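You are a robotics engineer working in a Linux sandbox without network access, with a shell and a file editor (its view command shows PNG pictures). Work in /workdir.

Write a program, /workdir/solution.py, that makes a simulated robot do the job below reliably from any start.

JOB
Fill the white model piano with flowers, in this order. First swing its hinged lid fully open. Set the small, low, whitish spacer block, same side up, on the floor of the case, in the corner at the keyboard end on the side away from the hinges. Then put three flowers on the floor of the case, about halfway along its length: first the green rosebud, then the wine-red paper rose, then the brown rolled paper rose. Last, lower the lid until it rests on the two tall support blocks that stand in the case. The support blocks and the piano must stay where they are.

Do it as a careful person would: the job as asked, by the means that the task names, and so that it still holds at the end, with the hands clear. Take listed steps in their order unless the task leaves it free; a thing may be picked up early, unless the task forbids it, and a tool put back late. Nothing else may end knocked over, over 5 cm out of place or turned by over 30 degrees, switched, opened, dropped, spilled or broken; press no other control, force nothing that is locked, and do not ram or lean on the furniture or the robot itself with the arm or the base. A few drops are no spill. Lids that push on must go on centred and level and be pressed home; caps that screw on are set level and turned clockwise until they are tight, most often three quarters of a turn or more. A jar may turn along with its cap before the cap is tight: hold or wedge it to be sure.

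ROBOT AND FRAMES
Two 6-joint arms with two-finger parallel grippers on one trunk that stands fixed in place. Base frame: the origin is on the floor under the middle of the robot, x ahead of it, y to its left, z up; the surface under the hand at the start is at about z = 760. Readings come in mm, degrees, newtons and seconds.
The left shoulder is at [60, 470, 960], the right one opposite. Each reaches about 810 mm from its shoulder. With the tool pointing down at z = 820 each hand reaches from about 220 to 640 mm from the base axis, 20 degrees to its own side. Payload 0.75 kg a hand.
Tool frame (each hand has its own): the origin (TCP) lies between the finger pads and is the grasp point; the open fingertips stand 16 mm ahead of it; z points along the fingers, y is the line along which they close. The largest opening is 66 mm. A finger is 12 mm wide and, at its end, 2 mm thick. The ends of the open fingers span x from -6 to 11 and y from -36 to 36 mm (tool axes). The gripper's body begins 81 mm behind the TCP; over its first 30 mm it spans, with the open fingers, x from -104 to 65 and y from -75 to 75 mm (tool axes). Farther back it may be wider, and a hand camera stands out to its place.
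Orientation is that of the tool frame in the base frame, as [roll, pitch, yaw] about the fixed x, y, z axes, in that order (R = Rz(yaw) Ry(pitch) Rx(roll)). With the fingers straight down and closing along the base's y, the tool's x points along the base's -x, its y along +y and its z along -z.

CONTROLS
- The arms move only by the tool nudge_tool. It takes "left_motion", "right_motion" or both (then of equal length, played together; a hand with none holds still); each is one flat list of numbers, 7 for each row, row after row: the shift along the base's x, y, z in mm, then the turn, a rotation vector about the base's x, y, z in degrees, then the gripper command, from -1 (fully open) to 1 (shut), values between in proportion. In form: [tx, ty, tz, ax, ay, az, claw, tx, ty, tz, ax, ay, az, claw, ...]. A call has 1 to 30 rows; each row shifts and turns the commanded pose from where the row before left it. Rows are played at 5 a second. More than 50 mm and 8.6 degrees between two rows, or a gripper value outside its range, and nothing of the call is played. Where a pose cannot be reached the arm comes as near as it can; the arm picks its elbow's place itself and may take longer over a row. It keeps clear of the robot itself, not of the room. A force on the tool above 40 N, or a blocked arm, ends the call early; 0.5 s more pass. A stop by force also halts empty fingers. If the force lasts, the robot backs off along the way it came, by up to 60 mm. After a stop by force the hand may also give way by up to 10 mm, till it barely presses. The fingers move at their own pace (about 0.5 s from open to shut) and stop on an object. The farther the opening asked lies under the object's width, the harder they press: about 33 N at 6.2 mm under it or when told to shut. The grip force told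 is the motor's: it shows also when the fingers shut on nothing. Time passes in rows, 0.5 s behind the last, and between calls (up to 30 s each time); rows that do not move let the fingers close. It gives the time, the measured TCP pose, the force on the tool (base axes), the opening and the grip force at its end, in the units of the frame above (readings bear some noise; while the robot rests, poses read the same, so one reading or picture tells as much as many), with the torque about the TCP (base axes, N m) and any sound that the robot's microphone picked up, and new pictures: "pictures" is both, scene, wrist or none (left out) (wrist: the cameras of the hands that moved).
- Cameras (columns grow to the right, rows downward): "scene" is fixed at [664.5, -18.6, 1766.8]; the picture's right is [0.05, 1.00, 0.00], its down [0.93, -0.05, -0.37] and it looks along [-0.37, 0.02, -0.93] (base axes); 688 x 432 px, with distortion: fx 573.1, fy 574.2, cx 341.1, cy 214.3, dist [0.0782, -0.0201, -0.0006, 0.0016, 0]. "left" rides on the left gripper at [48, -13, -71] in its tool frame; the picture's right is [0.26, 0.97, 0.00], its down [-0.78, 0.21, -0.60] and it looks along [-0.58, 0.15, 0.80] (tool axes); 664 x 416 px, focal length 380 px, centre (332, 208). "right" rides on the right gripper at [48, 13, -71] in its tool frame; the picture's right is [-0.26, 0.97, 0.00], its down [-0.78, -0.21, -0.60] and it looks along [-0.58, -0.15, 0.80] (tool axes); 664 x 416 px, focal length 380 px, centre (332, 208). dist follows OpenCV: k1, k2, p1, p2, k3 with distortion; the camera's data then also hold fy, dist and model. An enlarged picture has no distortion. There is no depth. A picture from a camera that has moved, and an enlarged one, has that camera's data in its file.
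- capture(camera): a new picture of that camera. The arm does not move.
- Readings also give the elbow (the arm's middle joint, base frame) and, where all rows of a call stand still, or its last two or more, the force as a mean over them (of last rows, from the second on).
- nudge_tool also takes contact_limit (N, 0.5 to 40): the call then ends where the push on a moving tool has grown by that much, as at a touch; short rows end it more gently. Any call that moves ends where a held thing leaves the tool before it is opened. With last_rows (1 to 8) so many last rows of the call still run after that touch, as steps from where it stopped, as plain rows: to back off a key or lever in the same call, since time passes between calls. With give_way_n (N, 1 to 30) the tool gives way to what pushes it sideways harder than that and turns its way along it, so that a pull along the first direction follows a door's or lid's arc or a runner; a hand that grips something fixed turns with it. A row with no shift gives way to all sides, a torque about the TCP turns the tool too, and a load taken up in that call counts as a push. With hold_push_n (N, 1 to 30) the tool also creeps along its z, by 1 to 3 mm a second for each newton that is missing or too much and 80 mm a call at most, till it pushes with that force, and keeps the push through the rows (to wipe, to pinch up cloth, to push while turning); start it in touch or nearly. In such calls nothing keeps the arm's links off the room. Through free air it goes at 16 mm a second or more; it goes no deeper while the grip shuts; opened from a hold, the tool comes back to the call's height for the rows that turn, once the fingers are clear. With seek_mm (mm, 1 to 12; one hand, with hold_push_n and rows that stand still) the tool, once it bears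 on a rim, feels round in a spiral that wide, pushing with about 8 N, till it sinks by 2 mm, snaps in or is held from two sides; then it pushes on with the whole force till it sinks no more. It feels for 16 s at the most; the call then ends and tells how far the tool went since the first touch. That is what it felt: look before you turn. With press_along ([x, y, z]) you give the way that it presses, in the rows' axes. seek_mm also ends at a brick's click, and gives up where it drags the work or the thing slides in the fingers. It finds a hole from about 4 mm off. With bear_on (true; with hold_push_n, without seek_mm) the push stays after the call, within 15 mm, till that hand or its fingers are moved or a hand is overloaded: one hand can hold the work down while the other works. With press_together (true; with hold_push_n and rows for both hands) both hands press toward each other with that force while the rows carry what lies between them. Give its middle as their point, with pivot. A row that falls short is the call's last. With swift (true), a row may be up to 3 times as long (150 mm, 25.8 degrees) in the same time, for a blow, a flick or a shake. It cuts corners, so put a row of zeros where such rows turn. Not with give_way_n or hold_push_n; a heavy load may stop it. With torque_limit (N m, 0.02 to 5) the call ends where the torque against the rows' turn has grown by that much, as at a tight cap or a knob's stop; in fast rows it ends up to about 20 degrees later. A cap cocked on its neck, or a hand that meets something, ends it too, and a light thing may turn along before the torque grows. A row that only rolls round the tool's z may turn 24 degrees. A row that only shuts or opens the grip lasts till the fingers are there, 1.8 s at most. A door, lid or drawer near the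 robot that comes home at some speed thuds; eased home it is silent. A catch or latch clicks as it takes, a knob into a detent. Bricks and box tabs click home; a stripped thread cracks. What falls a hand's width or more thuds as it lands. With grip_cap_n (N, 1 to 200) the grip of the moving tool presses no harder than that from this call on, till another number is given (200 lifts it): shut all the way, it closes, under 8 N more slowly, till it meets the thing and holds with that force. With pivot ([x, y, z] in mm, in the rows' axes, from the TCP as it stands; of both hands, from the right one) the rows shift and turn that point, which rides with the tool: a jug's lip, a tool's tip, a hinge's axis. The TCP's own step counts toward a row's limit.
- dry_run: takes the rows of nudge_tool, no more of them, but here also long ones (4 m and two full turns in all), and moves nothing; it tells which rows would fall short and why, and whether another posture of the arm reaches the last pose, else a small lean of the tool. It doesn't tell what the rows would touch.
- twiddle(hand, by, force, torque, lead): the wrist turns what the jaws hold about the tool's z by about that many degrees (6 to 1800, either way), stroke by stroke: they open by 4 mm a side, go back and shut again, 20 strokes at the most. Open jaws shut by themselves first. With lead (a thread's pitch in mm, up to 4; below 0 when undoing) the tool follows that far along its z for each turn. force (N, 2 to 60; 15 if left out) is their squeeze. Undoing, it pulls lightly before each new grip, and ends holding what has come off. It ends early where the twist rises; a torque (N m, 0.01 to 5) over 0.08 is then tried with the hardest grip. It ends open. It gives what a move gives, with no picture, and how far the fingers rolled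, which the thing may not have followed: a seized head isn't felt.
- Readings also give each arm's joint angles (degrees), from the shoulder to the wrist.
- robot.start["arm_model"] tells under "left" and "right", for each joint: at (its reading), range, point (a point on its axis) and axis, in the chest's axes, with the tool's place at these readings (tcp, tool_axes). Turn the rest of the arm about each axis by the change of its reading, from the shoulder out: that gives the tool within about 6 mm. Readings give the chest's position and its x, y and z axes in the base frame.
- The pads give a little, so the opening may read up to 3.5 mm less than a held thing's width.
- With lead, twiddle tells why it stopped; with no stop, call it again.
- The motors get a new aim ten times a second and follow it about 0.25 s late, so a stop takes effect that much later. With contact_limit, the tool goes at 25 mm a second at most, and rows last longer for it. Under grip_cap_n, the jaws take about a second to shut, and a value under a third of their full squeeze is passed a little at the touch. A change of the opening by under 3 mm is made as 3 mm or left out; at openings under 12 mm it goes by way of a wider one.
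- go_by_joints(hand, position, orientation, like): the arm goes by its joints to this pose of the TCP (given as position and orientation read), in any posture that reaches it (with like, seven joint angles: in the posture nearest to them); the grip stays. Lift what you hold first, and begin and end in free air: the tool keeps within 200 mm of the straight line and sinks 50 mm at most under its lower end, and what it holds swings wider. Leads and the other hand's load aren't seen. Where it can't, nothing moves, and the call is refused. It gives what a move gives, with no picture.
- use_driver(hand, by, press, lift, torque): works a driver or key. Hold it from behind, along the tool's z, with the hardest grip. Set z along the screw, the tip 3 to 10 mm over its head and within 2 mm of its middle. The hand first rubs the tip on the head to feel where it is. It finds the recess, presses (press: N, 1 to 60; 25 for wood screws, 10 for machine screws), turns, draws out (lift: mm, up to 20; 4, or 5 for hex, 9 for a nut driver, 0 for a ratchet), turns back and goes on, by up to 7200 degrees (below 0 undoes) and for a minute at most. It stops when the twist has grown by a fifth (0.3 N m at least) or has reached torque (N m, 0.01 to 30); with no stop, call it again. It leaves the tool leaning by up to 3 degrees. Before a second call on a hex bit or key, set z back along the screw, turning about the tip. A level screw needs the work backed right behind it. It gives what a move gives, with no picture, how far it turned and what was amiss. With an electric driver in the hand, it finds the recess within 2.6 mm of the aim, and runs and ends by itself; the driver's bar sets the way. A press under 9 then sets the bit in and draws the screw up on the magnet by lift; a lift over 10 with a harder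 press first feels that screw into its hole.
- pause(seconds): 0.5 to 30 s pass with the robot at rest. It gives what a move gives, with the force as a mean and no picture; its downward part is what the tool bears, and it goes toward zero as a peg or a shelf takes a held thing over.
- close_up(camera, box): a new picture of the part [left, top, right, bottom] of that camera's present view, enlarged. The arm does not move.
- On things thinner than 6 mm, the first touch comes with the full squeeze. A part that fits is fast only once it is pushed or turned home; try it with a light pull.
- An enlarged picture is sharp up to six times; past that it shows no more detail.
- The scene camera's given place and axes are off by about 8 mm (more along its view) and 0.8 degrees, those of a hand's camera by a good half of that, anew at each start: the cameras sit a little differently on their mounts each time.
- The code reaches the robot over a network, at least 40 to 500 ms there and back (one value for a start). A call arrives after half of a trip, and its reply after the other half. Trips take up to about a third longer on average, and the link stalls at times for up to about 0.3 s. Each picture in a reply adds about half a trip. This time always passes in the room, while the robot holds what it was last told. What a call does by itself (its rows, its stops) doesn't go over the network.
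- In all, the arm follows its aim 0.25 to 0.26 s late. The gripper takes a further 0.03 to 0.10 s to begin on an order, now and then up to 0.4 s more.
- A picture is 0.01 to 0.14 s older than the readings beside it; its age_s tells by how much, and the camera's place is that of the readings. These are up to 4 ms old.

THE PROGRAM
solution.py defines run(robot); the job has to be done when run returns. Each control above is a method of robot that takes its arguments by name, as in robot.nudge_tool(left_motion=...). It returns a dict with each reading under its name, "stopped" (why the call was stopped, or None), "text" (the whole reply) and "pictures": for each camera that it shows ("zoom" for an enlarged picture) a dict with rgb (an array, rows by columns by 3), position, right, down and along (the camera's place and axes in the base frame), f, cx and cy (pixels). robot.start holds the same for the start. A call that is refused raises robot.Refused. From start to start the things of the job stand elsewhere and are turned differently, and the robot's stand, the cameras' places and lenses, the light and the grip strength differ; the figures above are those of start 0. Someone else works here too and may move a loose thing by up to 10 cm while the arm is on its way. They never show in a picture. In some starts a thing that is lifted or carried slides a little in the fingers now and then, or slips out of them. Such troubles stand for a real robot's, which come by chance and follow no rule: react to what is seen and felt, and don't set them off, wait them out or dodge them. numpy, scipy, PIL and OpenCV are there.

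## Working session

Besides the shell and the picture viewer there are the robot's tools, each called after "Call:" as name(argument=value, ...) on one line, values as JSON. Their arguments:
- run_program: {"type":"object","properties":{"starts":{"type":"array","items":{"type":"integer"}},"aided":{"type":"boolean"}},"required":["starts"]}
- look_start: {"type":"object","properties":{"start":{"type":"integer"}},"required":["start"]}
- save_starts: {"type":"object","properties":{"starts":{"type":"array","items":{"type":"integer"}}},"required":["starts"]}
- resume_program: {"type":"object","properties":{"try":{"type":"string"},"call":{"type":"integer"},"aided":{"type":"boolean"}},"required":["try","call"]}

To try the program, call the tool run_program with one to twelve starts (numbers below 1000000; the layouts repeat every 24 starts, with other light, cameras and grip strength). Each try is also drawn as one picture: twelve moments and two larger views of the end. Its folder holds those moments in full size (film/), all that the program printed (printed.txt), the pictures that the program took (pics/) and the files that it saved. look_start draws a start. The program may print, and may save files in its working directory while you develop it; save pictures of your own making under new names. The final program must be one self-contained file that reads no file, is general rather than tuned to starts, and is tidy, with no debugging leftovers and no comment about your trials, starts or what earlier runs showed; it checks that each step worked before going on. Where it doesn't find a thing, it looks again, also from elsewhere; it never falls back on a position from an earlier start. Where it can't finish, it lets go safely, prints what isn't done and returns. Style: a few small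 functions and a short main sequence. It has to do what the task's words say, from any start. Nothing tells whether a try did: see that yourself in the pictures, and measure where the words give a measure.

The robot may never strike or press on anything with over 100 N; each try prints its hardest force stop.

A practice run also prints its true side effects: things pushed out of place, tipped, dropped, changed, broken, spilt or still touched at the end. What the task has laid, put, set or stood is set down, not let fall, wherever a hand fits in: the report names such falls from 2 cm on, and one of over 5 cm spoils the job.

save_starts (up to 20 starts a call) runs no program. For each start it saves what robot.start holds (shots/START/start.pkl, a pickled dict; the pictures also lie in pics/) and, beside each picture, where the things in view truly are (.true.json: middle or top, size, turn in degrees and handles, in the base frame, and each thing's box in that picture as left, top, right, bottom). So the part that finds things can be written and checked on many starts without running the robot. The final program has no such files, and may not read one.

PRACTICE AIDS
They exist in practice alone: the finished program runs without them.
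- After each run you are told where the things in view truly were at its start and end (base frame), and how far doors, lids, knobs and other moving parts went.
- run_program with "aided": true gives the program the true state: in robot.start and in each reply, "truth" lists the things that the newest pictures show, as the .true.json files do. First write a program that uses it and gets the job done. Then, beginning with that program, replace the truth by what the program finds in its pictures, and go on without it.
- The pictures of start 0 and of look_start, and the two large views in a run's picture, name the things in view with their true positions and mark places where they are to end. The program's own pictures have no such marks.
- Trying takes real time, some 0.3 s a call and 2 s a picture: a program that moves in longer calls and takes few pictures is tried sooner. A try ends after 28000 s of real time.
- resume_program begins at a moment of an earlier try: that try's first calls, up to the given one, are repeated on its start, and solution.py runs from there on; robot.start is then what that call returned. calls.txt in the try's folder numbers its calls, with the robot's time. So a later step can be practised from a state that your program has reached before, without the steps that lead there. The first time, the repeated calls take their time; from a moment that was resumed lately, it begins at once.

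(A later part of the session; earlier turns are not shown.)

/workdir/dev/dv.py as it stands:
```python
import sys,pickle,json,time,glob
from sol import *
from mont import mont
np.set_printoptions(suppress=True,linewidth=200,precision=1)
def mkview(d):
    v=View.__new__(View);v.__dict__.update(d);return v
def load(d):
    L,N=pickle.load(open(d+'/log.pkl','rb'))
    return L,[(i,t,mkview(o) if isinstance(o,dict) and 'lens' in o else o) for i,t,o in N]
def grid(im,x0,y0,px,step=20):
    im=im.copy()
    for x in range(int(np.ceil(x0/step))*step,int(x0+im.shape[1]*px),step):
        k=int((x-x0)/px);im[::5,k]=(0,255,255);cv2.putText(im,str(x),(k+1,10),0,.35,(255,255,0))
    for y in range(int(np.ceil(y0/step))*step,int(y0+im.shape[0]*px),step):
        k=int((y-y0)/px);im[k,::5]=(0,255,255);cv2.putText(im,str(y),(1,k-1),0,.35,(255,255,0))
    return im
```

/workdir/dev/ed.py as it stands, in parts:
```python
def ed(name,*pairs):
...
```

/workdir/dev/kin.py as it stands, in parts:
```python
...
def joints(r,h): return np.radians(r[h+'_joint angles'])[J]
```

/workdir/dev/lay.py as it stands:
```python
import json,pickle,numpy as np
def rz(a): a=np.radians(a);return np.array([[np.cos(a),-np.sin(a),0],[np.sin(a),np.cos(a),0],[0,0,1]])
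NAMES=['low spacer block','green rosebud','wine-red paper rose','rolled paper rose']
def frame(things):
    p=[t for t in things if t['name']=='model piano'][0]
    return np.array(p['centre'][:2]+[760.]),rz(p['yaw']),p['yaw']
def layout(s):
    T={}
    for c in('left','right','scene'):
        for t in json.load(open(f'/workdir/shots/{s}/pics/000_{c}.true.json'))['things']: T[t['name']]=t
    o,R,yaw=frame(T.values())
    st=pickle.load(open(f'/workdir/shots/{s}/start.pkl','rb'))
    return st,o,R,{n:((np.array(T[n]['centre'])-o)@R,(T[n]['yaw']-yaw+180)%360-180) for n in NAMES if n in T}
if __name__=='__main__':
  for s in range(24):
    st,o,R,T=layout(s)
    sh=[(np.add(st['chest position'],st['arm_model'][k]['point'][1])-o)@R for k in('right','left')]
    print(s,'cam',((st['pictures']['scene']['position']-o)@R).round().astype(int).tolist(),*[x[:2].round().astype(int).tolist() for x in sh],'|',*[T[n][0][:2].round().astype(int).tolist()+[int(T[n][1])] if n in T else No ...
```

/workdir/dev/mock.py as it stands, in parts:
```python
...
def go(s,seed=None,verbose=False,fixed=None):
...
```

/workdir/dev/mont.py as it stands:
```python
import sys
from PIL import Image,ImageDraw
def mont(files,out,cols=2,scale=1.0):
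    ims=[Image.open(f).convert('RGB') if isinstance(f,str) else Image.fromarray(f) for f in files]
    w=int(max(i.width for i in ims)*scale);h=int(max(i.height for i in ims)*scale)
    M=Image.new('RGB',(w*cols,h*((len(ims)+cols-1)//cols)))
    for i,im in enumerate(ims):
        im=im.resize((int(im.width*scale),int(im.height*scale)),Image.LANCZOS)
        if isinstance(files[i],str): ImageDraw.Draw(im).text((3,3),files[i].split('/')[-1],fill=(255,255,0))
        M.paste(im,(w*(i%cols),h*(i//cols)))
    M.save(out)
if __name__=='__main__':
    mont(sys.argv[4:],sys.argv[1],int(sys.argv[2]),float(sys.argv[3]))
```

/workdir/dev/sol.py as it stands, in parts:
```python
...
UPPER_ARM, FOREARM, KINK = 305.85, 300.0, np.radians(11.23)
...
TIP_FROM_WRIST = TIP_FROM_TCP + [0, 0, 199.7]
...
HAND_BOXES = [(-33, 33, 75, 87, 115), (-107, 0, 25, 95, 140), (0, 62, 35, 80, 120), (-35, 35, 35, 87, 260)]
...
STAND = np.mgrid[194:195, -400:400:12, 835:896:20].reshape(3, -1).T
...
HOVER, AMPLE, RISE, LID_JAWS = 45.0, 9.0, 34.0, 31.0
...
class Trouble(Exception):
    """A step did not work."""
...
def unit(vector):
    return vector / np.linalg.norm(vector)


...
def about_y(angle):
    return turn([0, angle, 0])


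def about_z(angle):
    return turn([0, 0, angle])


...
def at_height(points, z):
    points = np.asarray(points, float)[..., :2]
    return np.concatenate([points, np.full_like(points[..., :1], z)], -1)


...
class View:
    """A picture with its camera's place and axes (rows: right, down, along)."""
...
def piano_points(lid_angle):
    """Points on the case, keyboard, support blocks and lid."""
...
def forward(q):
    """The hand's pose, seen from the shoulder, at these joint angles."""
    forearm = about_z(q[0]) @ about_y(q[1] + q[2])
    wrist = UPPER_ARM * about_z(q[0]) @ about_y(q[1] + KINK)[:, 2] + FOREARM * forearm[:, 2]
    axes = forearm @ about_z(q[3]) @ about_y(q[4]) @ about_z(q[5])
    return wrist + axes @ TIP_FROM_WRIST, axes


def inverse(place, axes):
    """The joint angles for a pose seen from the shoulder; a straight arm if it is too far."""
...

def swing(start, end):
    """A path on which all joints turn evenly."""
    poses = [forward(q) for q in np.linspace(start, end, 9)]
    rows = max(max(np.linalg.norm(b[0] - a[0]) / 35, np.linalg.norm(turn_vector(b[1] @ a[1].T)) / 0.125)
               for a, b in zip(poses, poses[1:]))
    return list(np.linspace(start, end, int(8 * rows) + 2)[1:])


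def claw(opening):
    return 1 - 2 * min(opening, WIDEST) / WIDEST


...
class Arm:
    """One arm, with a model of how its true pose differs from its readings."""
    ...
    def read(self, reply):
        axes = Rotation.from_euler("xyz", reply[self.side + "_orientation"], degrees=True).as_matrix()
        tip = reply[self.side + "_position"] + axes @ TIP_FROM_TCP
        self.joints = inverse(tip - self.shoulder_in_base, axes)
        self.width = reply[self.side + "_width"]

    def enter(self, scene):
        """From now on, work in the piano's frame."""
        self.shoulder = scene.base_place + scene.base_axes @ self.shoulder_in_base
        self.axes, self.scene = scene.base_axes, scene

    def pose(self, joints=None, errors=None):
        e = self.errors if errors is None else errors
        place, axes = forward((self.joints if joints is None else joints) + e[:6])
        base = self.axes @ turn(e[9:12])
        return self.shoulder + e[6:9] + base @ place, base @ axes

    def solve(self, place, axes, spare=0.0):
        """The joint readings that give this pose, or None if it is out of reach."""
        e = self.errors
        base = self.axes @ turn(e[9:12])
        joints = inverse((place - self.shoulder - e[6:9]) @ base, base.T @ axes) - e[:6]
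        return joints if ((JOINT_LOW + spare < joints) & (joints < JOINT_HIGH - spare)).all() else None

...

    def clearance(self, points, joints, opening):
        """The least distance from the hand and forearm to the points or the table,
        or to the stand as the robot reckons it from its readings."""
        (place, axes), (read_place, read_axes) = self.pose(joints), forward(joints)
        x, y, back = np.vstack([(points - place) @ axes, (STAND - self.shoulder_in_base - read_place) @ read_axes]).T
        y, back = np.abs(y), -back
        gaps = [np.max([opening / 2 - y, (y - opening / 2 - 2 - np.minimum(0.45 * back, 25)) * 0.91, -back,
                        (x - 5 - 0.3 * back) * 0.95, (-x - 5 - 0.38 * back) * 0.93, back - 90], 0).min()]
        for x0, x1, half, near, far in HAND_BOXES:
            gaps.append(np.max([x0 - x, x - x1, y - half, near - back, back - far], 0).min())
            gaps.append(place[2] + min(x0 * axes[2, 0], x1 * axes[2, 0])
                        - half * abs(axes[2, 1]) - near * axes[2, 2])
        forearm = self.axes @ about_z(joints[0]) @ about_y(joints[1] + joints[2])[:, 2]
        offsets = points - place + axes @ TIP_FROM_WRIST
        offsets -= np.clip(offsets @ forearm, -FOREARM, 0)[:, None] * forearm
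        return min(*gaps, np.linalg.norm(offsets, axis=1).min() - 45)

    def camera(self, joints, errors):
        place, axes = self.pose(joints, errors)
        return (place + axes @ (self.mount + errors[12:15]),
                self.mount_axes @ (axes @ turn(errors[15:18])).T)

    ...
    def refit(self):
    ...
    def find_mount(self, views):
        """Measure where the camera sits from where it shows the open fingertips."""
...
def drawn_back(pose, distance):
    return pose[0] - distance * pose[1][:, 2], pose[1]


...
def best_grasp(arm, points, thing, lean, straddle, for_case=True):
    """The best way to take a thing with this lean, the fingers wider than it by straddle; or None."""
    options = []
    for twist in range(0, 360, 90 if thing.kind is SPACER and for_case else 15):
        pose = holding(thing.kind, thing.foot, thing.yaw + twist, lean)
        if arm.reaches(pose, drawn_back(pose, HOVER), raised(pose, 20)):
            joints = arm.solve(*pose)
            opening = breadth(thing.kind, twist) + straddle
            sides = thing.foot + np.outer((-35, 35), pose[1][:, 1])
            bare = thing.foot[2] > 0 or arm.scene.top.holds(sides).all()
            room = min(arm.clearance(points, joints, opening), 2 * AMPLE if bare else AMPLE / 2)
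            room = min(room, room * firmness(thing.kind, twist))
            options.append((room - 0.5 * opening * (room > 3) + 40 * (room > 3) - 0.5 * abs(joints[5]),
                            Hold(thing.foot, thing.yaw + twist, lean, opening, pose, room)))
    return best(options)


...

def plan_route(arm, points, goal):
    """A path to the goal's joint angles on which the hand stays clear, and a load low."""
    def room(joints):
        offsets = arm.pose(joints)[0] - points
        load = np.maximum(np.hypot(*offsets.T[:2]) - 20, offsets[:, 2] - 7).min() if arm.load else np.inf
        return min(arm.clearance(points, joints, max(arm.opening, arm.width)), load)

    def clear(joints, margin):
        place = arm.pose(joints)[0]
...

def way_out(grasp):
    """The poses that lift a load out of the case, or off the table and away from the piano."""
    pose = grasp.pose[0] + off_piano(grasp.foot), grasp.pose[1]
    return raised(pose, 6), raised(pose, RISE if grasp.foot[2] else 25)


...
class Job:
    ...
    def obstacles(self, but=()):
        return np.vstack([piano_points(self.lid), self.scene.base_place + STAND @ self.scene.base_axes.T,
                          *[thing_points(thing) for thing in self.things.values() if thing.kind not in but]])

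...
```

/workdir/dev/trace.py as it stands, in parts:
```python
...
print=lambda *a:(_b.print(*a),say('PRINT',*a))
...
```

```bash
cd /workdir/dev && cat sol.py | head -5; cat > k1.py <<'EOF'
# rebuild an arm's errors from a trace log; then re-plan a route to a pose given by a picture's json
from dv import *
from types import SimpleNamespace as NS
def arm_from(d,side,upto=9999):
    L,N=load(d);st=L[0][2]
    p=[t for t in st['truth'] if t['name']=='model piano'][0]
    R=about_z(np.radians(p['yaw']));o=np.array([*p['centre'][:2],760.])
    sc=NS(base_place=-o@R,base_axes=R.T);a=Arm(NS(start=st),side);a.enter(sc)
    V=[(i,v) for i,t,v in N if t=='wrist' and i<=upto and side in L[i][2].get('pictures',{})]
    for i,v in V:
        a.read(L[i][2]);a.sightings.append((a.joints,v.place,v.axes))
    a.refit();a.width=66;print('mount',a.find_mount([v for i,v in V[:3]]+[View(st['pictures'][side])]));a.refit();a.refit()
    return a,L,sc
def joints_of(a,st,js):
    b=Arm(NS(start=st),a.side);j=json.load(open(js))
    cam=Rotation.from_matrix([j['right'],j['down'],j['along']]).as_matrix()
    axes=cam.T@b.mount_axes;tip=np.array(j['position'])-axes@b.mount
    return inverse(tip-b.shoulder_in_base,axes)
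def yl(pose):
    a=pose[1]@np.diag([1.,-1,-1]);return np.round(Rotation.from_matrix(a).as_euler('ZYX',degrees=True)).astype(int).tolist()
def near(a,P,q,op):
    c=a.clearance(P,q,op)
    pl,ax=a.pose(q);idx=np.argsort(np.linalg.norm(P-(pl-110*ax[:,2]),axis=1))[:1500:3]
    k=min(idx,key=lambda k:a.clearance(P[k:k+1],q,op))
    return c,P[k],(P[k]-pl)@ax
if __name__=='__main__':
  for s,pic,call in((246,225,177),(243,218,247)):
    a,L,sc=arm_from(f'../runs/059_start{s}','right')
    P=np.vstack([piano_points(96)])
    a.read(L[call][2]);ok=a.joints
    bad=joints_of(a,L[0][2],f'../runs/058_start{s}/pics/{pic}_right.json')
    print(s,'time',L[call][2]['time']-L[call-1][2]['time'])
    for n,q in(('ok',ok),('bad',bad)):
        print(n,np.degrees(q),a.pose(q)[0],yl(a.pose(q)))
    a.joints=a.rest;a.opening=a.width=44
    for q in plan_route(a,np.vstack([P,sc.base_place+STAND@sc.base_axes.T]),bad)[6:]:
        print(np.degrees(q).round(),a.pose(q)[0].round(),yl(a.pose(q)),*[np.round(x) for x in near(a,P,q,44)])
EOF
python3 k1.py
```

```text
"""Fill the model piano with flowers.

All places are in the piano's frame, in mm: the origin lies on the table under
the piano's middle, x points away from the hinges, y from the keyboard to the
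tail and z up. The scene camera finds that frame from the lid's outline and maps
mount TrueTraceback (most recent call last):
  File "/workdir/dev/k1.py", line 32, in <module>
    print(s,'time',L[call][2]['time']-L[call-1][2]['time'])
                                      ~~~~~~~~~~~~^^^^^^^^
KeyError: 'time'
```

```bash
cd /workdir/dev && sed -i "s/    print(s,'time'.*/    print(s)/" k1.py && python3 k1.py
```

```text
mount True
246
ok [ 65.5  60.4  38.9 -18.1  83.5  98. ] [  12.9 -173.6   46.4] [-73, 19, 0]
bad [ 71.6  54.6  56.8 -35.4  73.2 -77.4] [  24.7 -171.7   43.1] [119, -35, 0]
[ 25.   9.  80. -10.  92. -19.] [220. 151. 284.] [0, -4, 11] 197.0 [ 16.  72. 111.] [-217.  108.  139.]
[ 27.  11.  79. -12.  91. -23.] [202. 142. 274.] [6, -6, 12] 187.0 [ 16. -65. 111.] [-222.  211.  100.]
[ 30.  14.  77. -13.  90. -26.] [184. 132. 264.] [13, -7, 13] 169.0 [-86. 117. 167.] [-276.  -29.   71.]
[ 33.  16.  76. -15.  89. -30.] [166. 120. 253.] [19, -9, 14] 143.0 [-89. 102. 196.] [-253.  -59.   33.]
[ 36.  19.  75. -16.  88. -33.] [149. 107. 242.] [25, -11, 14] 117.0 [-95.  96. 200.] [-229.  -92.   23.]
[ 38.  22.  73. -17.  87. -37.] [132.  93. 230.] [32, -13, 14] 96.0 [-90.  66. 210.] [-203.  -97.    0.]
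[ 41.  24.  72. -19.  86. -40.] [116.  77. 219.] [38, -15, 15] 80.0 [-90.  32. 208.] [-186.  -99.  -13.]
[ 44.  27.  70. -20.  85. -44.] [101.  59. 206.] [45, -17, 15] 72.0 [-91. -16. 216.] [-179.  -96.  -41.]
[ 47.  29.  69. -22.  84. -47.] [ 87.  41. 194.] [52, -19, 14] 67.0 [-87. -48. 185.] [-172.  -91.  -27.]
[ 50.  32.  68. -23.  83. -51.] [ 75.  21. 181.] [58, -21, 14] 62.0 [-90.  -8. 208.] [ -94. -137.  -34.]
[ 52.  35.  66. -25.  82. -54.] [ 63.  -0. 167.] [65, -23, 13] 56.0 [-88. -48. 192.] [ -89. -129.  -36.]
[ 55.  37.  65. -26.  81. -58.] [ 53. -23. 153.] [72, -25, 12] 41.0 [ 68. -39.  97.] [-34.  28.  42.]
[ 58.  40.  63. -28.  80. -61.] [ 44. -46. 139.] [79, -27, 11] 26.0 [ 16. -49. 111.] [-20. -22.  26.]
[ 61.  42.  62. -29.  79. -65.] [ 37. -70. 125.] [87, -29, 9] 15.0 [ 14. -70. 111.] [ -9. -21.  15.]
[ 63.  45.  60. -31.  78. -68.] [ 31. -94. 110.] [94, -30, 7] 10.0 [ 59. -88.  97.] [-3. 30. 10.]
[ 66.  47.  59. -32.  77. -72.] [  27. -120.   96.] [102, -32, 5] 5.0 [  48. -117.   85.] [-7. 21.  6.]
[ 69.  50.  58. -34.  76. -75.] [  25. -146.   80.] [110, -34, 3] 10.0 [  54. -117.   85.] [17. 37.  4.]
[ 72.  53.  56. -35.  75. -79.] [  25. -172.   65.] [119, -35, 0] -4.0 [  54. -117.   85.] [40. 52.  3.]
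[ 72.  55.  57. -35.  73. -77.] [  25. -172.   43.] [119, -35, 0] -3.0 [  54. -117.   85.] [ 52.  52. -15.]
mount True
243
ok [ 69.6  53.9  54.1 -30.9  74.7  93.3] [  23.9 -176.8   45.8] [-61, 29, 0]
bad [ 71.7  54.6  56.1 -37.3  73.7 -82.3] [  21.6 -173.9   44. ] [120, -35, 0]
[ 24.   8.  80. -10.  92. -19.] [222. 152. 282.] [-4, -2, 10] 191.0 [-85. -24. 161.] [-298.  213.   74.]
[ 27.  11.  79. -12.  91. -23.] [204. 144. 272.] [2, -3, 12] 188.0 [-85. 118. 159.] [-295.   33.   92.]
[ 29.  14.  78. -13.  90. -26.] [186. 135. 261.] [9, -5, 13] 171.0 [-86. 117. 167.] [-278.   -7.   76.]
[ 32.  16.  76. -15.  89. -30.] [169. 124. 250.] [15, -6, 14] 149.0 [-88. 105. 193.] [-258.  -40.   40.]
[ 35.  19.  75. -16.  88. -33.] [152. 112. 239.] [21, -8, 14] 125.0 [-88. 105. 193.] [-231.  -74.   33.]
[ 37.  21.  74. -18.  87. -37.] [136.  99. 227.] [28, -10, 15] 103.0 [-90.  78. 208.] [-210.  -87.    6.]
[ 40.  24.  72. -19.  86. -40.] [120.  84. 215.] [34, -12, 15] 84.0 [-90.  46. 210.] [-193.  -92.  -12.]
[ 42.  26.  71. -21.  85. -44.] [105.  68. 203.] [40, -14, 16] 70.0 [-90.  16. 208.] [-176.  -97.  -25.]
[ 45.  29.  70. -22.  84. -47.] [ 91.  51. 190.] [47, -16, 16] 66.0 [-88. -24. 192.] [-170.  -91.  -28.]
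[ 48.  31.  68. -24.  83. -51.] [ 78.  32. 177.] [53, -18, 15] 62.0 [-87. -72. 185.] [-171.  -85.  -44.]
[ 50.  34.  67. -25.  82. -54.] [ 66.  13. 163.] [60, -20, 15] 56.0 [-91. -32. 216.] [ -91. -133.  -59.]
[ 53.  37.  66. -27.  81. -58.] [ 56.  -8. 149.] [67, -23, 14] 41.0 [ 61. -28.  97.] [-35.  23.  37.]
[ 56.  39.  64. -28.  80. -61.] [ 46. -30. 135.] [74, -25, 13] 25.0 [ 74. -45.  97.] [-22.  37.  24.]
[ 58.  42.  63. -30.  79. -65.] [ 38. -52. 121.] [81, -27, 12] 9.0 [ 16. -49. 111.] [ -4. -20.  13.]
[ 61.  44.  62. -31.  78. -68.] [ 32. -75. 106.] [89, -29, 10] 2.0 [ 10. -70. 111.] [  6. -22.   1.]
[ 64.  47.  60. -33.  77. -72.] [ 27. -99.  91.] [96, -31, 8] 4.0 [ 47. -88.  97.] [11. 21. -4.]
[ 66.  49.  59. -34.  76. -75.] [  23. -124.   75.] [104, -32, 6] -2.0 [  48. -117.   85.] [  6.  24. -10.]
[ 69.  52.  57. -36.  75. -79.] [  22. -149.   60.] [112, -34, 3] 13.0 [  48. -117.   85.] [ 30.  35. -12.]
[ 72.  55.  56. -37.  74. -82.] [  22. -174.   44.] [120, -35, 0] -1.0 [  54. -117.   85.] [ 51.  56. -15.]
```

```bash
cd /workdir/dev; cat mock.py; cat m2.sh; cat mc2.sh; cat mc2.py; nproc; cat ed.py; cat build.py
```

```text
"""kinematic mock: tests the planning on all layouts (no pictures)"""
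import sol,sys,traceback,os
from dv import *
from lay import layout,NAMES
from types import SimpleNamespace as NS
class Rob:
    class Refused(Exception): pass
_enter=Arm.enter
def go(s,seed=None,verbose=False,fixed=None):
    st,o,R,T=layout(s);rob=Rob();rob.start=st;out=[];rows=[0]
    W={k:Thing(k,at_height(T[n][0],0),T[n][1]+(90 if k is RED else 0)) for k,n in zip(KINDS,NAMES)}
    edge=(np.array([488,-78,760.])-o)@R+[237,-177+float(os.environ.get('EDGE',0)),0]
    if seed is not None and seed<1000:
        rng=np.random.default_rng(seed);k=KINDS[rng.integers(4)]
        while 1:
            a=rng.uniform(0,7);f=W[k].foot+rng.uniform(50,100)*np.array([np.cos(a),np.sin(a),0])
            if f[0]<edge[0]-15 and f[1]>edge[1]+12 and not inside(CASE,f) and room_beside(piano_points(12),f)>4 and all(np.linalg.norm(f-t.foot)>40 for t in W.values() if t.kind is not k): break
        W[k]=Thing(k,f,rng.uniform(0,360));out.append(f'MOVED {k.name[:5]} {f[:2].round()}')
    if fixed: W.update(fixed)
    whole=View(st['pictures']['scene']);whole.place,whole.axes=(whole.place-o)@R,whole.axes@R
    top=NS(holds=lambda p:(p[...,0]<edge[0])&(p[...,1]>edge[1]),bare_round=lambda p:np.minimum(edge[0]-p[...,0],p[...,1]-edge[1]))
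    sol.Scene=lambda r:NS(base_place=-o@R,base_axes=R.T,level=lambda v:0,tiles=[],top=top,whole=whole,look_at=lambda *a:whole)
    expo=[0,0,0]
    def follow(a,path):
        if getattr(a,'held',0):
            P=np.array([a.pose(q)[0] for q in [a.joints,*path]]);d=np.linalg.norm(np.diff(P,axis=0),axis=1);P=P[1:]
            expo[0]+=d[top.bare_round(P)<15].sum();expo[1]+=d[inside(CASE*1.1,P)&(P[:,2]>FLOOR+52)].sum();expo[2]=max(expo[2],P[:,2].max())
            if P[:,2].max()>135 or top.bare_round(P).min()<10: out.append(f'HIGH{a.pose()[0].round().astype(int).tolist()}{P[-1].round().astype(int).tolist()} {P[:,2].max():.0f} e{top.bare_round(P).min():.0f}')
        a.joints=path[-1];rows[0]+=len(path)+7;a.width=a.opening or a.width
    def grip(a,*ops,**k):
        op=ops[-1];a.opening=a.width=op;p=a.pose()[0]
        if op==0:
            k=min(W,key=lambda k:np.linalg.norm(W[k].foot-p));a.width={SPACER:23,BUD:21,RED:27,ROLLED:23}[k];a.held=k
            if k is SPACER and abs(a.pose()[1][:,1]@about_z(np.radians(W[k].yaw))[:,0])>.7: a.width=27.5
        elif getattr(a,'held',0): W[a.held]=Thing(a.held,at_height(p,FLOOR*(p[2]>50)),np.degrees(np.arctan2(*a.pose()[1][1::-1,0])));a.held=None
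    Arm.pinch=lambda a,*x:grip(a,0);sol.red_at=lambda *a:True
    Arm.follow,Arm.grip=follow,grip
    rng2=np.random.default_rng(seed or s)
    def enter(a,sc): _enter(a,sc);a.errors[:6]=np.radians(rng2.normal(0,(.3,.7,.7,2.5,3,2.5)))
    Arm.enter=enter
    Arm.look=lambda a:(a.sightings.append(0),NS(place=a.camera(a.joints,a.errors)[0]))[1];Arm.learn=lambda a,*x:a.sightings.append(0);Arm.find_mount=lambda *a:True
    Job.match=lambda j,v,k,f:(1.,W[k]) if np.abs(W[k].foot-f).max()<40 else (0.,None)
    sol.lid_angle_in=lambda v:sys._getframe(1).f_locals['self'].lid
    sol.print=lambda *a:out.append('!!'+' '.join(map(str,a)))
    def pg(*a,**k):
        r=plan_grasp(*a,**k)
        if sys._getframe(1).f_code.co_name=='close_in' and r: out.append(f'{a[2].kind.name[0]}{r.lean:3d} {r.room:2.0f}')
        return r
    def br(*a):
        r=best_release(*a)
        if sys._getframe(1).f_code.co_name=='set_down' and r: out.append(f'>{r.room:2.0f}'+('' if r.foot[2] else str(r.foot[:2].astype(int)))+' |')
        return r
    sol.plan_grasp,sol.best_release=pg,br
    t=time.time()
    try: sol.run(rob)
    except Exception: out.append(traceback.format_exc()[-600:])
    if verbose or any(x.startswith('!!') or 'Error' in x for x in out): print(s,seed,*dict.fromkeys(out) if not verbose else out,np.round(expo).astype(int).tolist(),rows[0]//5,'s cpu',round(time.time()-t),flush=True)
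if __name__=='__main__':
    for s in eval(sys.argv[1]): go(s%24,s if s>23 else None,s<24 or len(sys.argv)>2)
cd /workdir; python3 dev/build.py dev/trace.py; cd dev; export OMP_NUM_THREADS=1 OPENBLAS_NUM_THREADS=1
python3 mock.py "list($1)[::2]" $2 >/tmp/a1 2>&1 & python3 mock.py "list($1)[1::2]" $2 >/tmp/a2 2>&1; wait
if grep -q Error /tmp/a1 /tmp/a2; then grep -h -m1 -B7 Error /tmp/a1 /tmp/a2 | cut -c1-200 | head -9; else cat /tmp/a1 /tmp/a2 | sort -n | cut -c1-330 | head -40; fi
# mc2.sh 'condition on S' count
export OMP_NUM_THREADS=1 OPENBLAS_NUM_THREADS=1; cd /workdir/dev
python3 mc2.py 0 "$1" $2 >/tmp/b1 2>&1 & python3 mc2.py 1 "$1" $2 >/tmp/b2 2>&1; wait; cat /tmp/b1 /tmp/b2 | sort -k${K:-8} -n | sed 's/Trouble: //g; s/ paper rose//g; s/  */ /g' | cut -c1-${W:-110}
"""planner on moved things near/under the piano or far: mc2.py part  (needs mc.npy)"""
import mock,sol,io,contextlib,re
from dv import *
S=np.load('mc.npy');rng=np.random.default_rng(0)
I=rng.permutation(np.where(eval(sys.argv[2]))[0])[:int(sys.argv[3])][int(sys.argv[1])::2]
def one(robot):
    job=Job(robot);job.lid=LID_OPEN;job.survey();k=KINDS[i];job.lid=LID_SHUT
    for _ in range(2): ok=i<3 or not behind(job.things[k].foot) or job.attempt(partial(job.bring_near,k),1)
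    job.lid=LID_OPEN
    for q in KINDS[:i]: job.things[q]=Thing(q,at_height(q.goal,FLOOR),0)
    ok=ok and job.attempt(partial(job.put,k),2)
    res.append(ok)
sol.run=one
for n in I:
    s,i,x,y,d,far=S[n];i=int(i);res=[];yaw=np.random.default_rng(n).uniform(0,360)
    fx={q:Thing(q,at_height(q.goal,FLOOR),0) for q in KINDS[:i]};fx[KINDS[i]]=Thing(KINDS[i],np.array([x,y,0]),yaw)
    o=io.StringIO()
    with contextlib.redirect_stdout(o): mock.go(int(s),None,True,fx)
    print(n,f'L{s:.0f} {KINDS[i].name[:5]} ({x:.0f},{y:.0f}) yaw {yaw:.0f} depth {d:.0f} far {far:.0f}','ok' if res and res[0] else 'FAIL',re.sub(r'HIGH[^e]*e[0-9-]*','',o.getvalue().strip())[6:150],flush=True)
2
def ed(name,*pairs):
    import glob
    p,=glob.glob(f'/workdir/src/{name}*');s=open(p).read()
    for a,b in zip(pairs[::2],pairs[1::2]):
        if isinstance(a,tuple):
            i=s.index(a[0]);j=s.index(a[1],i) if a[1] else len(s);s=s[:i]+b+s[j:]
        else:
            assert s.count(a)==1,(s.count(a),a);s=s.replace(a,b)
    open(p,'w').write(s)
import sys,glob
s=''.join(open(f).read() for f in sorted(glob.glob('/workdir/src/*.py')))
if len(sys.argv)>1: s+=open('/workdir/dev/logger.py').read()+''.join(open(f).read() for f in sys.argv[1:])+'\nrun=_wrap(run)\n'
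else: s=s.rstrip()+'\n'
open('/workdir/solution.py','w').write(s);compile(s,'solution.py','exec')
open('/workdir/dev/sol.py','w').write(''.join(open(f).read() for f in sorted(glob.glob('/workdir/src/*.py'))))
```

```bash
cd /workdir/dev && cat > k2.py <<'EOF'
# dense clearance of all routes against the piano, in the mock: k2.py 'seeds' limit
import mock,sol,io,contextlib
from dv import *
from k1 import yl
R=[];_pr=sol.plan_route
def pr(a,points,goal):
    t=time.process_time();path=_pr(a,points,goal);t=time.process_time()-t
    f=sys._getframe(1);job=f.f_locals['self'];P=piano_points(job.lid)
    Q=np.vstack([np.linspace(p,q,4)[1:] for p,q in zip([a.joints,*path],path)])
    op=max(a.opening,a.width);C=np.array([a.clearance(P,q,op) for q in Q])
    S=sol.STAND;sol.STAND=S*0-9999;C=np.array([a.clearance(P,q,op) for q in Q]);e=[a.clearance(P,q,op) for q in(a.joints,goal)];sol.STAND=S
    k=C.argmin();p=a.pose(Q[k])[0]
    R.append((C[k],f'{a.side[0]} {f.f_back.f_code.co_name} {a.load.kind.name[:4] if a.load else "-"} lid{job.lid:.0f} ends {e[0]:.0f} {e[1]:.0f} (all {a.clearance(points,a.joints,op):.0f} {a.clearance(points,goal,op):.0f}) from {a.pose()[0].round().astype(int).tolist()}{yl(a.pose())[:2]} to {a.pose(goal)[0].round().astype(int).tolist()}{yl(a.pose(goal))[:2]} at {p.round().astype(int).tolist()}',t))
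    return path
sol.plan_route=pr
for s in eval(sys.argv[1]):
    n=len(R);o=io.StringIO()
    with contextlib.redirect_stdout(o): mock.go(s%24,s if s>23 else None,False)
    if o.getvalue(): print(s,'TROUBLE',o.getvalue()[:300].strip())
    for c,t,_ in R[n:]:
        if c<float(sys.argv[2]): print(f'{c:.0f}',s,t,flush=True)
print('routes',len(R),'pct',np.percentile([r[0] for r in R],(1,5,10,25)),'max cpu',max(r[2] for r in R))
EOF
cat > k2.sh <<'EOF'
export OMP_NUM_THREADS=1 OPENBLAS_NUM_THREADS=1; cd /workdir/dev
python3 k2.py "list($1)[::2]" $2 >/tmp/c1 2>&1 & python3 k2.py "list($1)[1::2]" $2 >/tmp/c2 2>&1; wait; cat /tmp/c1 /tmp/c2 | grep -v "^routes\|TROUBLE" | sort -n | sed 's/, /,/g' | head -${N:-30}; grep -h "^routes\|TROUBLE" /tmp/c1 /tmp/c2 | head -12
EOF
time bash k2.sh 'range(1008,1032)' 13
```

```text
4 1024 r close_in - lid96 ends 274 27 (all 211 -0) from [364,153,333][-46,-6] to [21,-169,45][120,-30] at [25,-127,89]
5 1014 r close_in - lid96 ends 262 29 (all 204 -7) from [354,168,342][-43,0] to [23,-172,44][120,-35] at [25,-129,90]
5 1014 r set_down wine lid96 ends 56 5 (all 56 5) from [122,0,113][-135,-15] to [-33,25,113][-150,-15] at [-33,25,113]
5 1020 r close_in - lid96 ends 280 23 (all 211 1) from [339,178,346][-47,5] to [105,-157,45][72,-35] at [100,-121,93]
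5 1020 r set_down wine lid96 ends 56 5 (all 56 5) from [122,0,113][-135,-15] to [-33,25,113][-150,-15] at [-33,25,113]
5 1022 r set_down wine lid96 ends 56 5 (all 56 5) from [122,0,113][-135,-15] to [-33,25,113][-150,-15] at [-33,25,113]
5 1024 r set_down wine lid96 ends 56 5 (all 56 5) from [122,0,113][-135,-15] to [-33,25,113][-150,-15] at [-33,25,113]
6 1008 l set_down roll lid12 ends 21 6 (all 21 6) from [-125,-145,30][-15,-15] to [-50,-148,30][120,-15] at [-50,-148,30]
6 1008 l set_down roll lid12 ends 6 13 (all 6 13) from [-50,-148,30][120,-15] to [20,-150,26][105,-15] at [-27,-148,29]
6 1008 r set_down wine lid96 ends 41 6 (all 41 6) from [122,0,114][-105,-25] to [-34,19,114][-135,-25] at [-34,19,114]
6 1009 r set_down wine lid96 ends 40 6 (all 40 6) from [122,0,114][-105,-20] to [-29,16,114][-135,-20] at [-29,16,114]
6 1010 l set_down roll lid12 ends 25 6 (all 25 6) from [-125,-145,30][15,-15] to [-50,-148,30][120,-15] at [-50,-148,30]
6 1011 r set_down wine lid96 ends 40 6 (all 40 6) from [122,0,114][-105,-30] to [-39,18,114][-135,-30] at [-39,18,114]
6 1012 r set_down wine lid96 ends 48 6 (all 48 6) from [122,0,114][-120,-20] to [-29,24,114][-135,-20] at [-29,24,114]
6 1013 l set_down roll lid12 ends 25 6 (all 25 6) from [-125,-145,30][15,-15] to [-50,-148,30][120,-15] at [-50,-148,30]
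6 1015 l set_down roll lid12 ends 21 6 (all 21 6) from [-125,-145,30][-15,-15] to [-50,-148,30][120,-15] at [-50,-148,30]
6 1015 l set_down roll lid12 ends 6 12 (all 6 12) from [-50,-148,30][120,-15] to [10,-150,26][105,-15] at [-43,-148,30]
6 1015 r set_down roll lid96 ends 18 49 (all 11 49) from [122,-140,30][-120,35] to [122,0,116][15,35] at [120,-127,57]
6 1015 r set_down wine lid96 ends 48 6 (all 48 6) from [122,0,114][-120,-20] to [-29,24,114][-135,-20] at [-29,24,114]
6 1016 l set_down roll lid12 ends 21 6 (all 21 6) from [-125,-145,30][-15,-15] to [-50,-148,30][120,-15] at [-50,-148,30]
6 1016 l set_down roll lid12 ends 6 19 (all 6 19) from [-50,-148,30][120,-15] to [30,-150,26][90,-15] at [-45,-148,30]
6 1017 l set_down roll lid12 ends 21 6 (all 21 6) from [-125,-145,30][-15,-15] to [-50,-148,30][120,-15] at [-50,-148,30]
6 1017 l set_down roll lid12 ends 6 13 (all 6 13) from [-50,-148,30][120,-15] to [20,-150,26][105,-15] at [-27,-148,29]
6 1018 l set_down roll lid12 ends 25 6 (all 25 6) from [-125,-145,30][15,-15] to [-50,-148,30][120,-15] at [-50,-148,30]
6 1018 r set_down wine lid96 ends 41 6 (all 41 6) from [122,0,114][-105,-25] to [-34,19,114][-135,-25] at [-34,19,114]
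6 1019 l set_down roll lid12 ends 21 6 (all 21 6) from [-125,-145,30][-15,-15] to [-50,-148,30][120,-15] at [-50,-148,30]
6 1019 l set_down roll lid12 ends 6 19 (all 6 19) from [-50,-148,30][120,-15] to [30,-150,26][90,-15] at [-45,-148,30]
6 1019 r set_down gree lid96 ends 16 55 (all 9 55) from [119,-143,32][75,-20] to [122,0,116][135,-20] at [109,-93,61]
6 1020 r close_in - lid96 ends 280 27 (all 211 -0) from [339,178,346][-47,5] to [21,-169,45][120,-30] at [22,-128,90]
6 1021 l set_down roll lid12 ends 27 6 (all 27 6) from [-129,-135,31][21,-15] to [-50,-148,30][120,-15] at [-50,-148,30]
routes 364 pct [ 4.7  6.2  7.6 12.8] max cpu 0.11241237699999829
routes 364 pct [ 5.5  6.8  8.4 13.1] max cpu 0.14046757599999893
real	2m20.134s
user	4m31.194s
sys	0m0.267s
```

```bash
cd /workdir/dev && bash m2.sh 'range(24)' > /tmp/before.txt; grep -n "def clearance" ../src/*.py; grep -n "def plan_route" ../src/*.py; python3 - <<'EOF'
from ed import ed
ed('30', ('    def clearance(self, points, joints, opening):','    def camera(self'),
'''    def clearances(self, points, joints, opening):
        """The least distance from the hand and forearm to the points or the table, and that
        from the hand to the stand: as it truly is, or as the robot reckons it from its readings."""
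        (place, axes), (read_place, read_axes) = self.pose(joints), forward(joints)
        height = place[2] + min(min(x0 * axes[2, 0], x1 * axes[2, 0]) - half * abs(axes[2, 1]) - near * axes[2, 2]
                                for x0, x1, half, near, _ in HAND_BOXES)
        forearm = self.axes @ about_z(joints[0]) @ about_y(joints[1] + joints[2])[:, 2]
        offsets = points - place + axes @ TIP_FROM_WRIST
        offsets -= np.clip(offsets @ forearm, -FOREARM, 0)[:, None] * forearm
        stand = STAND - self.shoulder_in_base
        stands = np.vstack([(self.shoulder + stand @ self.axes.T - place) @ axes, (stand - read_place) @ read_axes])
        return (min(hand_gap((points - place) @ axes, opening), height, np.linalg.norm(offsets, axis=1).min() - 45),
                hand_gap(stands, opening))

    def clearance(self, points, joints, opening):
        return min(self.clearances(points, joints, opening))

''',
'def claw(opening):',
'''def hand_gap(points, opening):
    """The least distance from the fingers and the hand's body to points given in the hand's frame."""
    x, y, back = points[:, 0], np.abs(points[:, 1]), -points[:, 2]
    fingers = [opening / 2 - y, (y - opening / 2 - 2 - np.minimum(0.45 * back, 25)) * 0.91, -back,
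               (x - 5 - 0.3 * back) * 0.95, (-x - 5 - 0.38 * back) * 0.93, back - 90]
    boxes = [[x0 - x, x - x1, y - half, near - back, back - far] for x0, x1, half, near, far in HAND_BOXES]
    return min(np.max(faces, 0).min() for faces in (fingers, *boxes))


def claw(opening):''')
ed('60','''        return np.vstack([piano_points(self.lid), self.scene.base_place + STAND @ self.scene.base_axes.T,
''','''        return np.vstack([piano_points(self.lid),
''')
ed('40','''            room = min(arm.clearance(points, joints, opening), 2 * AMPLE if bare else AMPLE / 2)
''','''            room = min(arm.clearance(points, joints, opening), 2 * AMPLE if bare else AMPLE / 2,
                       arm.clearance(points, arm.solve(*drawn_back(pose, HOVER)), opening))
''',
('def plan_route(','def way_out('),
'''def detours(arm, joints):
    """These joint angles, and those of stops above them."""
    place, axes = arm.pose(joints)
    homeward = at_height(unit(arm.shoulder - place), 0)
    stops = [arm.solve(at_height(place, z) + back * homeward, axes) for z in (65, 115, 165, 215, 290)
             for back in (0, z / 2) if z > place[2] - 25 and not (arm.load and (back or z > 165))]
    return [joints] + [stop for stop in stops if stop is not None]


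def plan_route(arm, points, goal):
    """A short path to the goal's joint angles that leaves room round the hand, and is slow where there is little."""
    def rooms(joints):
        """The room round the hand, before the stand, round the load and under the fingers."""
        place = arm.pose(joints)[0]
        load = np.maximum(np.hypot(*(place - points).T[:2]) - 20, place[2] - points[:, 2] - 7).min()
        return np.array([*arm.clearances(points, joints, max(arm.opening, arm.width)),
                         load if arm.load else np.inf, place[2] - 18])

    def lack(path, found, margin):
        """By how much the rooms found fall short of the margin, or near an end of what it has."""
        places = np.array([arm.pose(joints)[0] for joints in path])
        needed = [room - 3 + 0.25 * np.linalg.norm(places - end, axis=1, keepdims=True) for end, room in ends]
        return (np.minimum(margin, np.min(needed, 0)) - found).max(0).clip(0).sum()

    def length(stops):
        return (np.abs(np.diff(stops, axis=0)) * (6, 6, 4, 2, 2, 1)).sum()

    ends = [(arm.pose(joints)[0], rooms(joints)) for joints in (arm.joints, goal)]
    routes = [(arm.joints, a, *via, b, goal) for a in detours(arm, arm.joints) for b in detours(arm, goal)
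              for via in ([()] if arm.load else [(), (arm.rest,)])]
    (margin, weight), least, choice = (12, 0.4) if arm.load else (25, 1.5), np.inf, None
    for stops in sorted(routes, key=length):
        if length(stops) > least:
            break
        path = [q for a, b in zip(stops, stops[1:]) if a is not b for q in swing(a, b, 2)]
        found = np.array([rooms(joints) for joints in path])
        cost = length(stops) + weight * lack(path, found, margin)
        if cost < least and not lack(path, found, -4 if arm.load else 0):
            least, choice = cost, [q for i, q in enumerate(path) if i % 2 or found[i, 0] < 20]
    if not choice:
        raise Trouble(f"the {arm.side} arm has no clear way")
    return choice


''')
ed('30','''def swing(start, end):
    """A path on which all joints turn evenly."""''','''def swing(start, end, parts=1):
    """A path on which all joints turn evenly, with each full step cut into so many parts."""''',
'np.linspace(start, end, int(8 * rows) + 2)[1:]','np.linspace(start, end, parts * (int(8 * rows) + 1) + 1)[1:]')
EOF
cd .. && python3 dev/build.py dev/trace.py && cd dev && time N=22 bash k2.sh 'range(1008,1032)' 13
```

```text
../src/30_arm.py:101:    def clearance(self, points, joints, opening):
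../src/40_plan.py:100:def plan_route(arm, points, goal):
5 1014 r set_down wine lid96 ends 56 5 (all 56 5) from [122,0,113][-135,-15] to [-33,25,113][-150,-15] at [-33,25,113]
5 1020 l set_down roll lid12 ends 17 5 (all 17 5) from [35,-148,30][60,-40] to [170,-70,27][75,-40] at [170,-69,33]
5 1020 r set_down wine lid96 ends 56 5 (all 56 5) from [122,0,113][-135,-15] to [-33,25,113][-150,-15] at [-33,25,113]
5 1022 r set_down wine lid96 ends 56 5 (all 56 5) from [122,0,113][-135,-15] to [-33,25,113][-150,-15] at [-33,25,113]
5 1024 r set_down wine lid96 ends 56 5 (all 56 5) from [122,0,113][-135,-15] to [-33,25,113][-150,-15] at [-33,25,113]
5 1026 r set_down wine lid96 ends 56 5 (all 56 5) from [122,0,113][-135,-15] to [-33,25,113][-150,-15] at [-33,25,113]
6 1008 r set_down wine lid96 ends 41 6 (all 41 6) from [122,0,114][-105,-25] to [-34,19,114][-135,-25] at [-34,19,114]
6 1011 r set_down wine lid96 ends 40 6 (all 40 6) from [122,0,114][-105,-30] to [-39,18,114][-135,-30] at [-39,18,115]
6 1012 r set_down wine lid96 ends 48 6 (all 48 6) from [122,0,114][-120,-20] to [-29,24,114][-135,-20] at [-29,24,114]
6 1015 r set_down wine lid96 ends 48 6 (all 48 6) from [122,0,114][-120,-20] to [-29,24,114][-135,-20] at [-29,24,114]
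6 1017 l set_down roll lid12 ends 25 6 (all 25 6) from [-125,-145,30][15,-15] to [-50,-148,30][120,-15] at [-50,-148,30]
6 1018 r set_down wine lid96 ends 41 6 (all 41 6) from [122,0,114][-105,-25] to [-34,19,114][-135,-25] at [-34,19,114]
6 1023 r set_down wine lid96 ends 40 6 (all 40 6) from [122,0,114][-105,-30] to [-39,18,114][-135,-30] at [-39,18,115]
6 1027 r set_down wine lid96 ends 40 6 (all 40 6) from [122,0,114][-105,-30] to [-39,18,114][-135,-30] at [-39,18,115]
6 1029 r set_down wine lid96 ends 48 6 (all 48 6) from [122,0,114][-120,-20] to [-29,24,114][-135,-20] at [-29,24,114]
6 1030 r set_down wine lid96 ends 40 6 (all 40 6) from [122,0,114][-105,-20] to [-29,16,114][-135,-20] at [-29,16,115]
7 1012 l set_down roll lid12 ends 11 7 (all 11 7) from [35,-148,30][105,-15] to [170,-120,26][30,-15] at [170,-120,29]
8 1008 r set_down gree lid96 ends 54 8 (all 54 8) from [122,0,116][-150,-25] to [-41,-19,116][-150,-25] at [-41,-19,116]
8 1009 r set_down gree lid96 ends 42 8 (all 42 8) from [122,0,116][-75,30] to [-37,-16,117][-45,30] at [-37,-16,117]
8 1009 r set_down wine lid96 ends 56 8 (all 56 8) from [122,0,113][-135,-15] to [-29,17,113][-150,-15] at [-29,17,113]
8 1014 l set_down roll lid12 ends 16 11 (all 16 11) from [35,-148,30][60,-35] to [122,-140,30][45,-35] at [94,-140,53]
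8 1016 r set_down wine lid96 ends 41 9 (all 41 9) from [122,0,114][75,25] to [-30,15,114][45,25] at [-30,15,115]
1014 TROUBLE 6 1014 r-35  4 HIGH[-58, -168, 8][-57, -168, 32] 32 e9 > 5[150 -55] | HIGH[-57, -168, 32][35, -148, 30] 65 e9 !!Trouble: the left arm has no clear way s -5 14 > 4 | g-30 16 > 7 | w-15 17 r-15 18 > 6 | [73, 0, 123] 266 s cpu 26
routes 359 pct [ 4.7  8.3 10.7 13.9] max cpu 1.4150657560000042
routes 364 pct [ 6.3  8.8 10.7 14.1] max cpu 1.2461652000000072
real	4m1.500s
user	7m53.660s
sys	0m4.032s
```

```bash
cd /workdir/dev; bash m2.sh 'range(24)' > /tmp/after.txt; f(){ sed -E 's/HIGH[^e]*e[0-9-]*//g; s/  */ /g; s/ s cpu.*//' $1 | cut -c1-150; }; paste -d'\n' <(f /tmp/before.txt) <(f /tmp/after.txt)
```

```text
0 None r-15 18 > 9[ 20 -150] | s -5 9 > 3 | g-35 15 > 8 | w-20 15 > 5 | r-25 17 > 6 | [0, 0, 119] 254
0 None r 10 18 > 9[ 130 -125] | s -5 9 > 3 | g 35 15 > 6 | w-20 15 > 5 | r 15 15 > 5 | [0, 0, 119] 239
1 None r-40 7 > 9[ 10 -150] | s 0 18 > 3 | g 30 18 > 5 | w-15 18 > 4 | r 30 18 > 5 | [0, 0, 119] 236
1 None r-40 7 > 9[ 10 -150] | s 0 18 > 3 | g 30 17 > 5 | w-15 18 > 4 | r 30 18 > 5 | [0, 0, 119] 244
2 None r-15 18 > 9[ 50 -150] | s 10 18 > 3 | g 35 16 > 5 | w-35 16 >-0 | r 30 17 > 5 | [0, 0, 119] 255
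2 None r-15 18 > 9[180 -95] | s 10 18 > 3 | g-30 7 > 5 | w 35 16 >-1 | r 20 18 > 9 | [0, 71, 165] 271
3 None r-20 18 > 9[ 10 -150] | s 0 18 > 3 | g-30 12 > 7 | w-20 14 > 5 | r 35 13 > 7 | [0, 0, 123] 250
3 None r-15 16 > 9[ 70 -150] | s 0 18 > 3 | g-30 12 > 7 | w-20 14 > 5 | r 20 18 > 6 | [0, 0, 123] 258
4 None r-20 18 > 7[ 100 -130] | s -5 11 > 4 | g-30 18 > 7 | w-20 14 > 5 | r 20 18 > 6 | [0, 0, 123] 238
4 None r 10 18 > 9[ 140 -125] | s -5 11 > 4 | g-30 18 > 7 | w-20 14 > 5 | r 10 18 > 6 | [0, 0, 165] 236
5 None r-15 18 > 9[ 50 -150] | s 10 9 > 3 | g-35 17 > 7 | w-35 11 > 1 | r 30 17 > 5 | [0, 0, 120] 256
5 None r 35 18 > 6[140 -55] | s 10 9 > 3 | g 35 18 > 5 | w 35 11 >-0 | r 25 18 > 5 | [0, 0, 120] 241
6 None r-20 18 > 9[ 10 -150] | s -5 14 > 4 | g-35 18 > 8 | w-15 18 > 4 | r-20 13 > 6 | [24, 0, 119] 241
6 None r 20 18 > 9[ 90 -150] | s -5 14 > 4 | g-35 18 > 8 | w-15 18 > 4 | r 15 18 > 6 | [48, 148, 165] 238
7 None r-15 18 > 9[ 10 -150] | s -5 16 > 4 | g-30 11 > 7 | w-20 17 > 5 | r-15 9 > 6 | [0, 0, 123] 245
7 None r 25 18 > 9[140 -90] | s -5 16 > 4 | g-30 11 > 7 | w-20 17 > 5 | r 15 18 > 6 | [0, 0, 165] 235
8 None r-15 18 > 9[ 20 -150] | s -5 16 > 4 | g-25 9 > 6 | w-30 15 > 5 | r 25 17 > 8 | [0, 0, 165] 249
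8 None r 25 18 > 8[160 -85] | s -5 16 > 4 | g-35 7 > 8 | w-25 13 > 5 | r 25 18 > 8 | [0, 136, 165] 242
9 None r-15 18 > 9[ 20 -150] | s 10 12 > 3 | g 30 14 > 5 | w 30 15 > 5 | r 25 17 > 8 | [0, 0, 119] 246
9 None r-15 18 > 9[ 80 -150] | s 10 12 > 3 | g-25 9 > 6 | w 30 15 > 5 | r 20 17 > 8 | [0, 0, 122] 262
10 None r-15 18 > 9[ 10 -150] | s 10 17 > 3 | g-30 9 > 7 | w-25 18 > 5 | r-15 9 > 6 | [0, 0, 123] 246
10 None r 20 18 > 9[160 -95] | s 10 17 > 3 | g-30 9 > 7 | w-25 18 > 5 | r 25 18 > 8 | [0, 0, 123] 235
11 None r-15 18 > 9[ 30 -150] | s 10 9 > 3 | g-25 7 > 6 | w 35 15 > 5 | r 25 18 > 8 | [0, 0, 122] 245
11 None r 20 18 > 9[130 -90] | s 10 9 > 3 | g-25 7 > 6 | w 30 12 > 5 | r 20 18 > 8 | [0, 0, 165] 237
12 None r 45 10 > 9[ 10 -150] | s 20 18 > 1 | g-35 8 > 8 | w-15 18 > 4 | r-30 13 > 7 | [0, 0, 119] 245
12 None r-40 8 > 5[170 -70] | s 15 11 > 2 | g-30 5 > 7 | w-15 18 > 4 | r-15 18 > 6 | [0, 0, 165] 267
13 None r-15 18 > 9[ 10 -150] | s -5 17 > 3 | g 30 16 > 5 | w 25 15 > 3 | r-35 14 > 4 | [0, 0, 119] 255
13 None r-20 18 > 7[ 170 -135] | s -5 17 > 3 | g-20 6 > 5 | w 25 15 > 3 | r 30 18 > 5 | [0, 0, 121] 262
14 None r 20 18 > 9[ 140 -105] | s -5 13 > 3 | g-35 15 > 8 | w-15 18 > 4 | r 25 17 > 8 | [0, 0, 165] 243
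14 None r 20 18 > 9[ 140 -105] | s -5 13 > 3 | g 30 14 > 5 | w-15 18 > 4 | r 15 16 > 6 | [0, 0, 119] 242
15 None r-15 17 > 9[ 10 -150] | s 20 6 >-0 | g-25 4 > 6 | w-20 5 > 5 | r 35 13 > 7 | [24, 0, 165] 252
15 None r-15 17 > 5[ 160 -150] | s 20 6 >-0 | g-20 4 > 5 | w-20 5 > 5 | r 35 15 > 7 | [24, 0, 121] 273
16 None r-15 18 > 9[ 10 -150] | s 5 4 > 3 | g-20 15 > 5 | w-15 7 > 4 | r-30 12 > 7 | [0, 0, 121] 268
16 None r-10 18 > 8[ 150 -135] | s 5 4 > 3 | g-15 13 > 3 | w-15 7 > 4 | r 30 15 > 8 | [0, 0, 122] 262
17 None r-20 17 > 9[ 20 -150] | s -5 14 > 3 | g 30 18 > 5 | w 30 4 > 5 | r 25 17 > 8 | [0, 0, 165] 251
17 None r-20 17 > 9[ 70 -150] | s -5 14 > 3 | g 30 18 > 5 | w 30 4 > 5 | r 20 15 > 8 | [0, 0, 165] 272
18 None r-15 18 > 9[ 20 -150] | s 10 7 > 3 | g-25 13 > 6 | w-15 15 > 4 | r 30 18 > 8 | [0, 0, 122] 250
18 None r-10 18 > 6[ 150 -140] | s 10 7 > 3 | g-20 10 > 5 | w-15 15 > 4 | r 30 16 > 8 | [0, 0, 121] 262
19 None r 45 18 > 6[ 140 -145] | s 5 12 > 4 | g 30 9 > 5 | w-30 15 > 5 | r 20 14 > 9 | [0, 0, 118] 222
19 None r 45 18 > 6[ 140 -145] | s 5 12 > 4 | g 30 9 > 5 | w-30 15 > 5 | r 20 14 > 9 | [0, 0, 119] 231
20 None r-15 18 > 9[ 10 -150] | s 0 18 > 3 | g 30 14 > 5 | w 35 12 > 5 | r-25 9 > 9 | [0, 0, 119] 252
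20 None r 30 18 > 6[160 -65] | s 0 18 > 3 | g 40 18 > 4 | w 35 12 > 5 | r 20 18 > 9 | [0, 206, 165] 245
21 None r 35 18 > 9[160 -45] | s 15 18 > 2 | g-20 16 > 5 | w 30 3 > 5 | r 20 18 > 8 | [0, 0, 121] 239
21 None r 35 18 > 9[160 -45] | s 15 18 > 2 | g-20 13 > 5 | w 30 5 > 5 | r 20 18 > 8 | [0, 0, 121] 252
22 None r-10 18 > 9[ 10 -200] | s -5 16 > 3 | g-25 18 > 6 | w-25 13 > 5 | r 25 18 > 8 | [0, 32, 165] 255
22 None r-10 18 > 9[ 10 -200] | s -5 16 > 3 | g-25 18 > 6 | w-20 12 > 5 | r-15 18 > 5 | [0, 32, 165] 269
23 None r-25 18 > 9[ 20 -150] | s -5 18 > 4 | g-25 8 > 6 | w 30 1 > 5 | r 25 17 > 8 | [0, 0, 165] 251
23 None r 30 18 > 7[140 -75] | s -5 18 > 4 | g-20 6 > 5 | w 30 1 > 5 | r 20 18 > 8 | [0, 0, 165] 248
```

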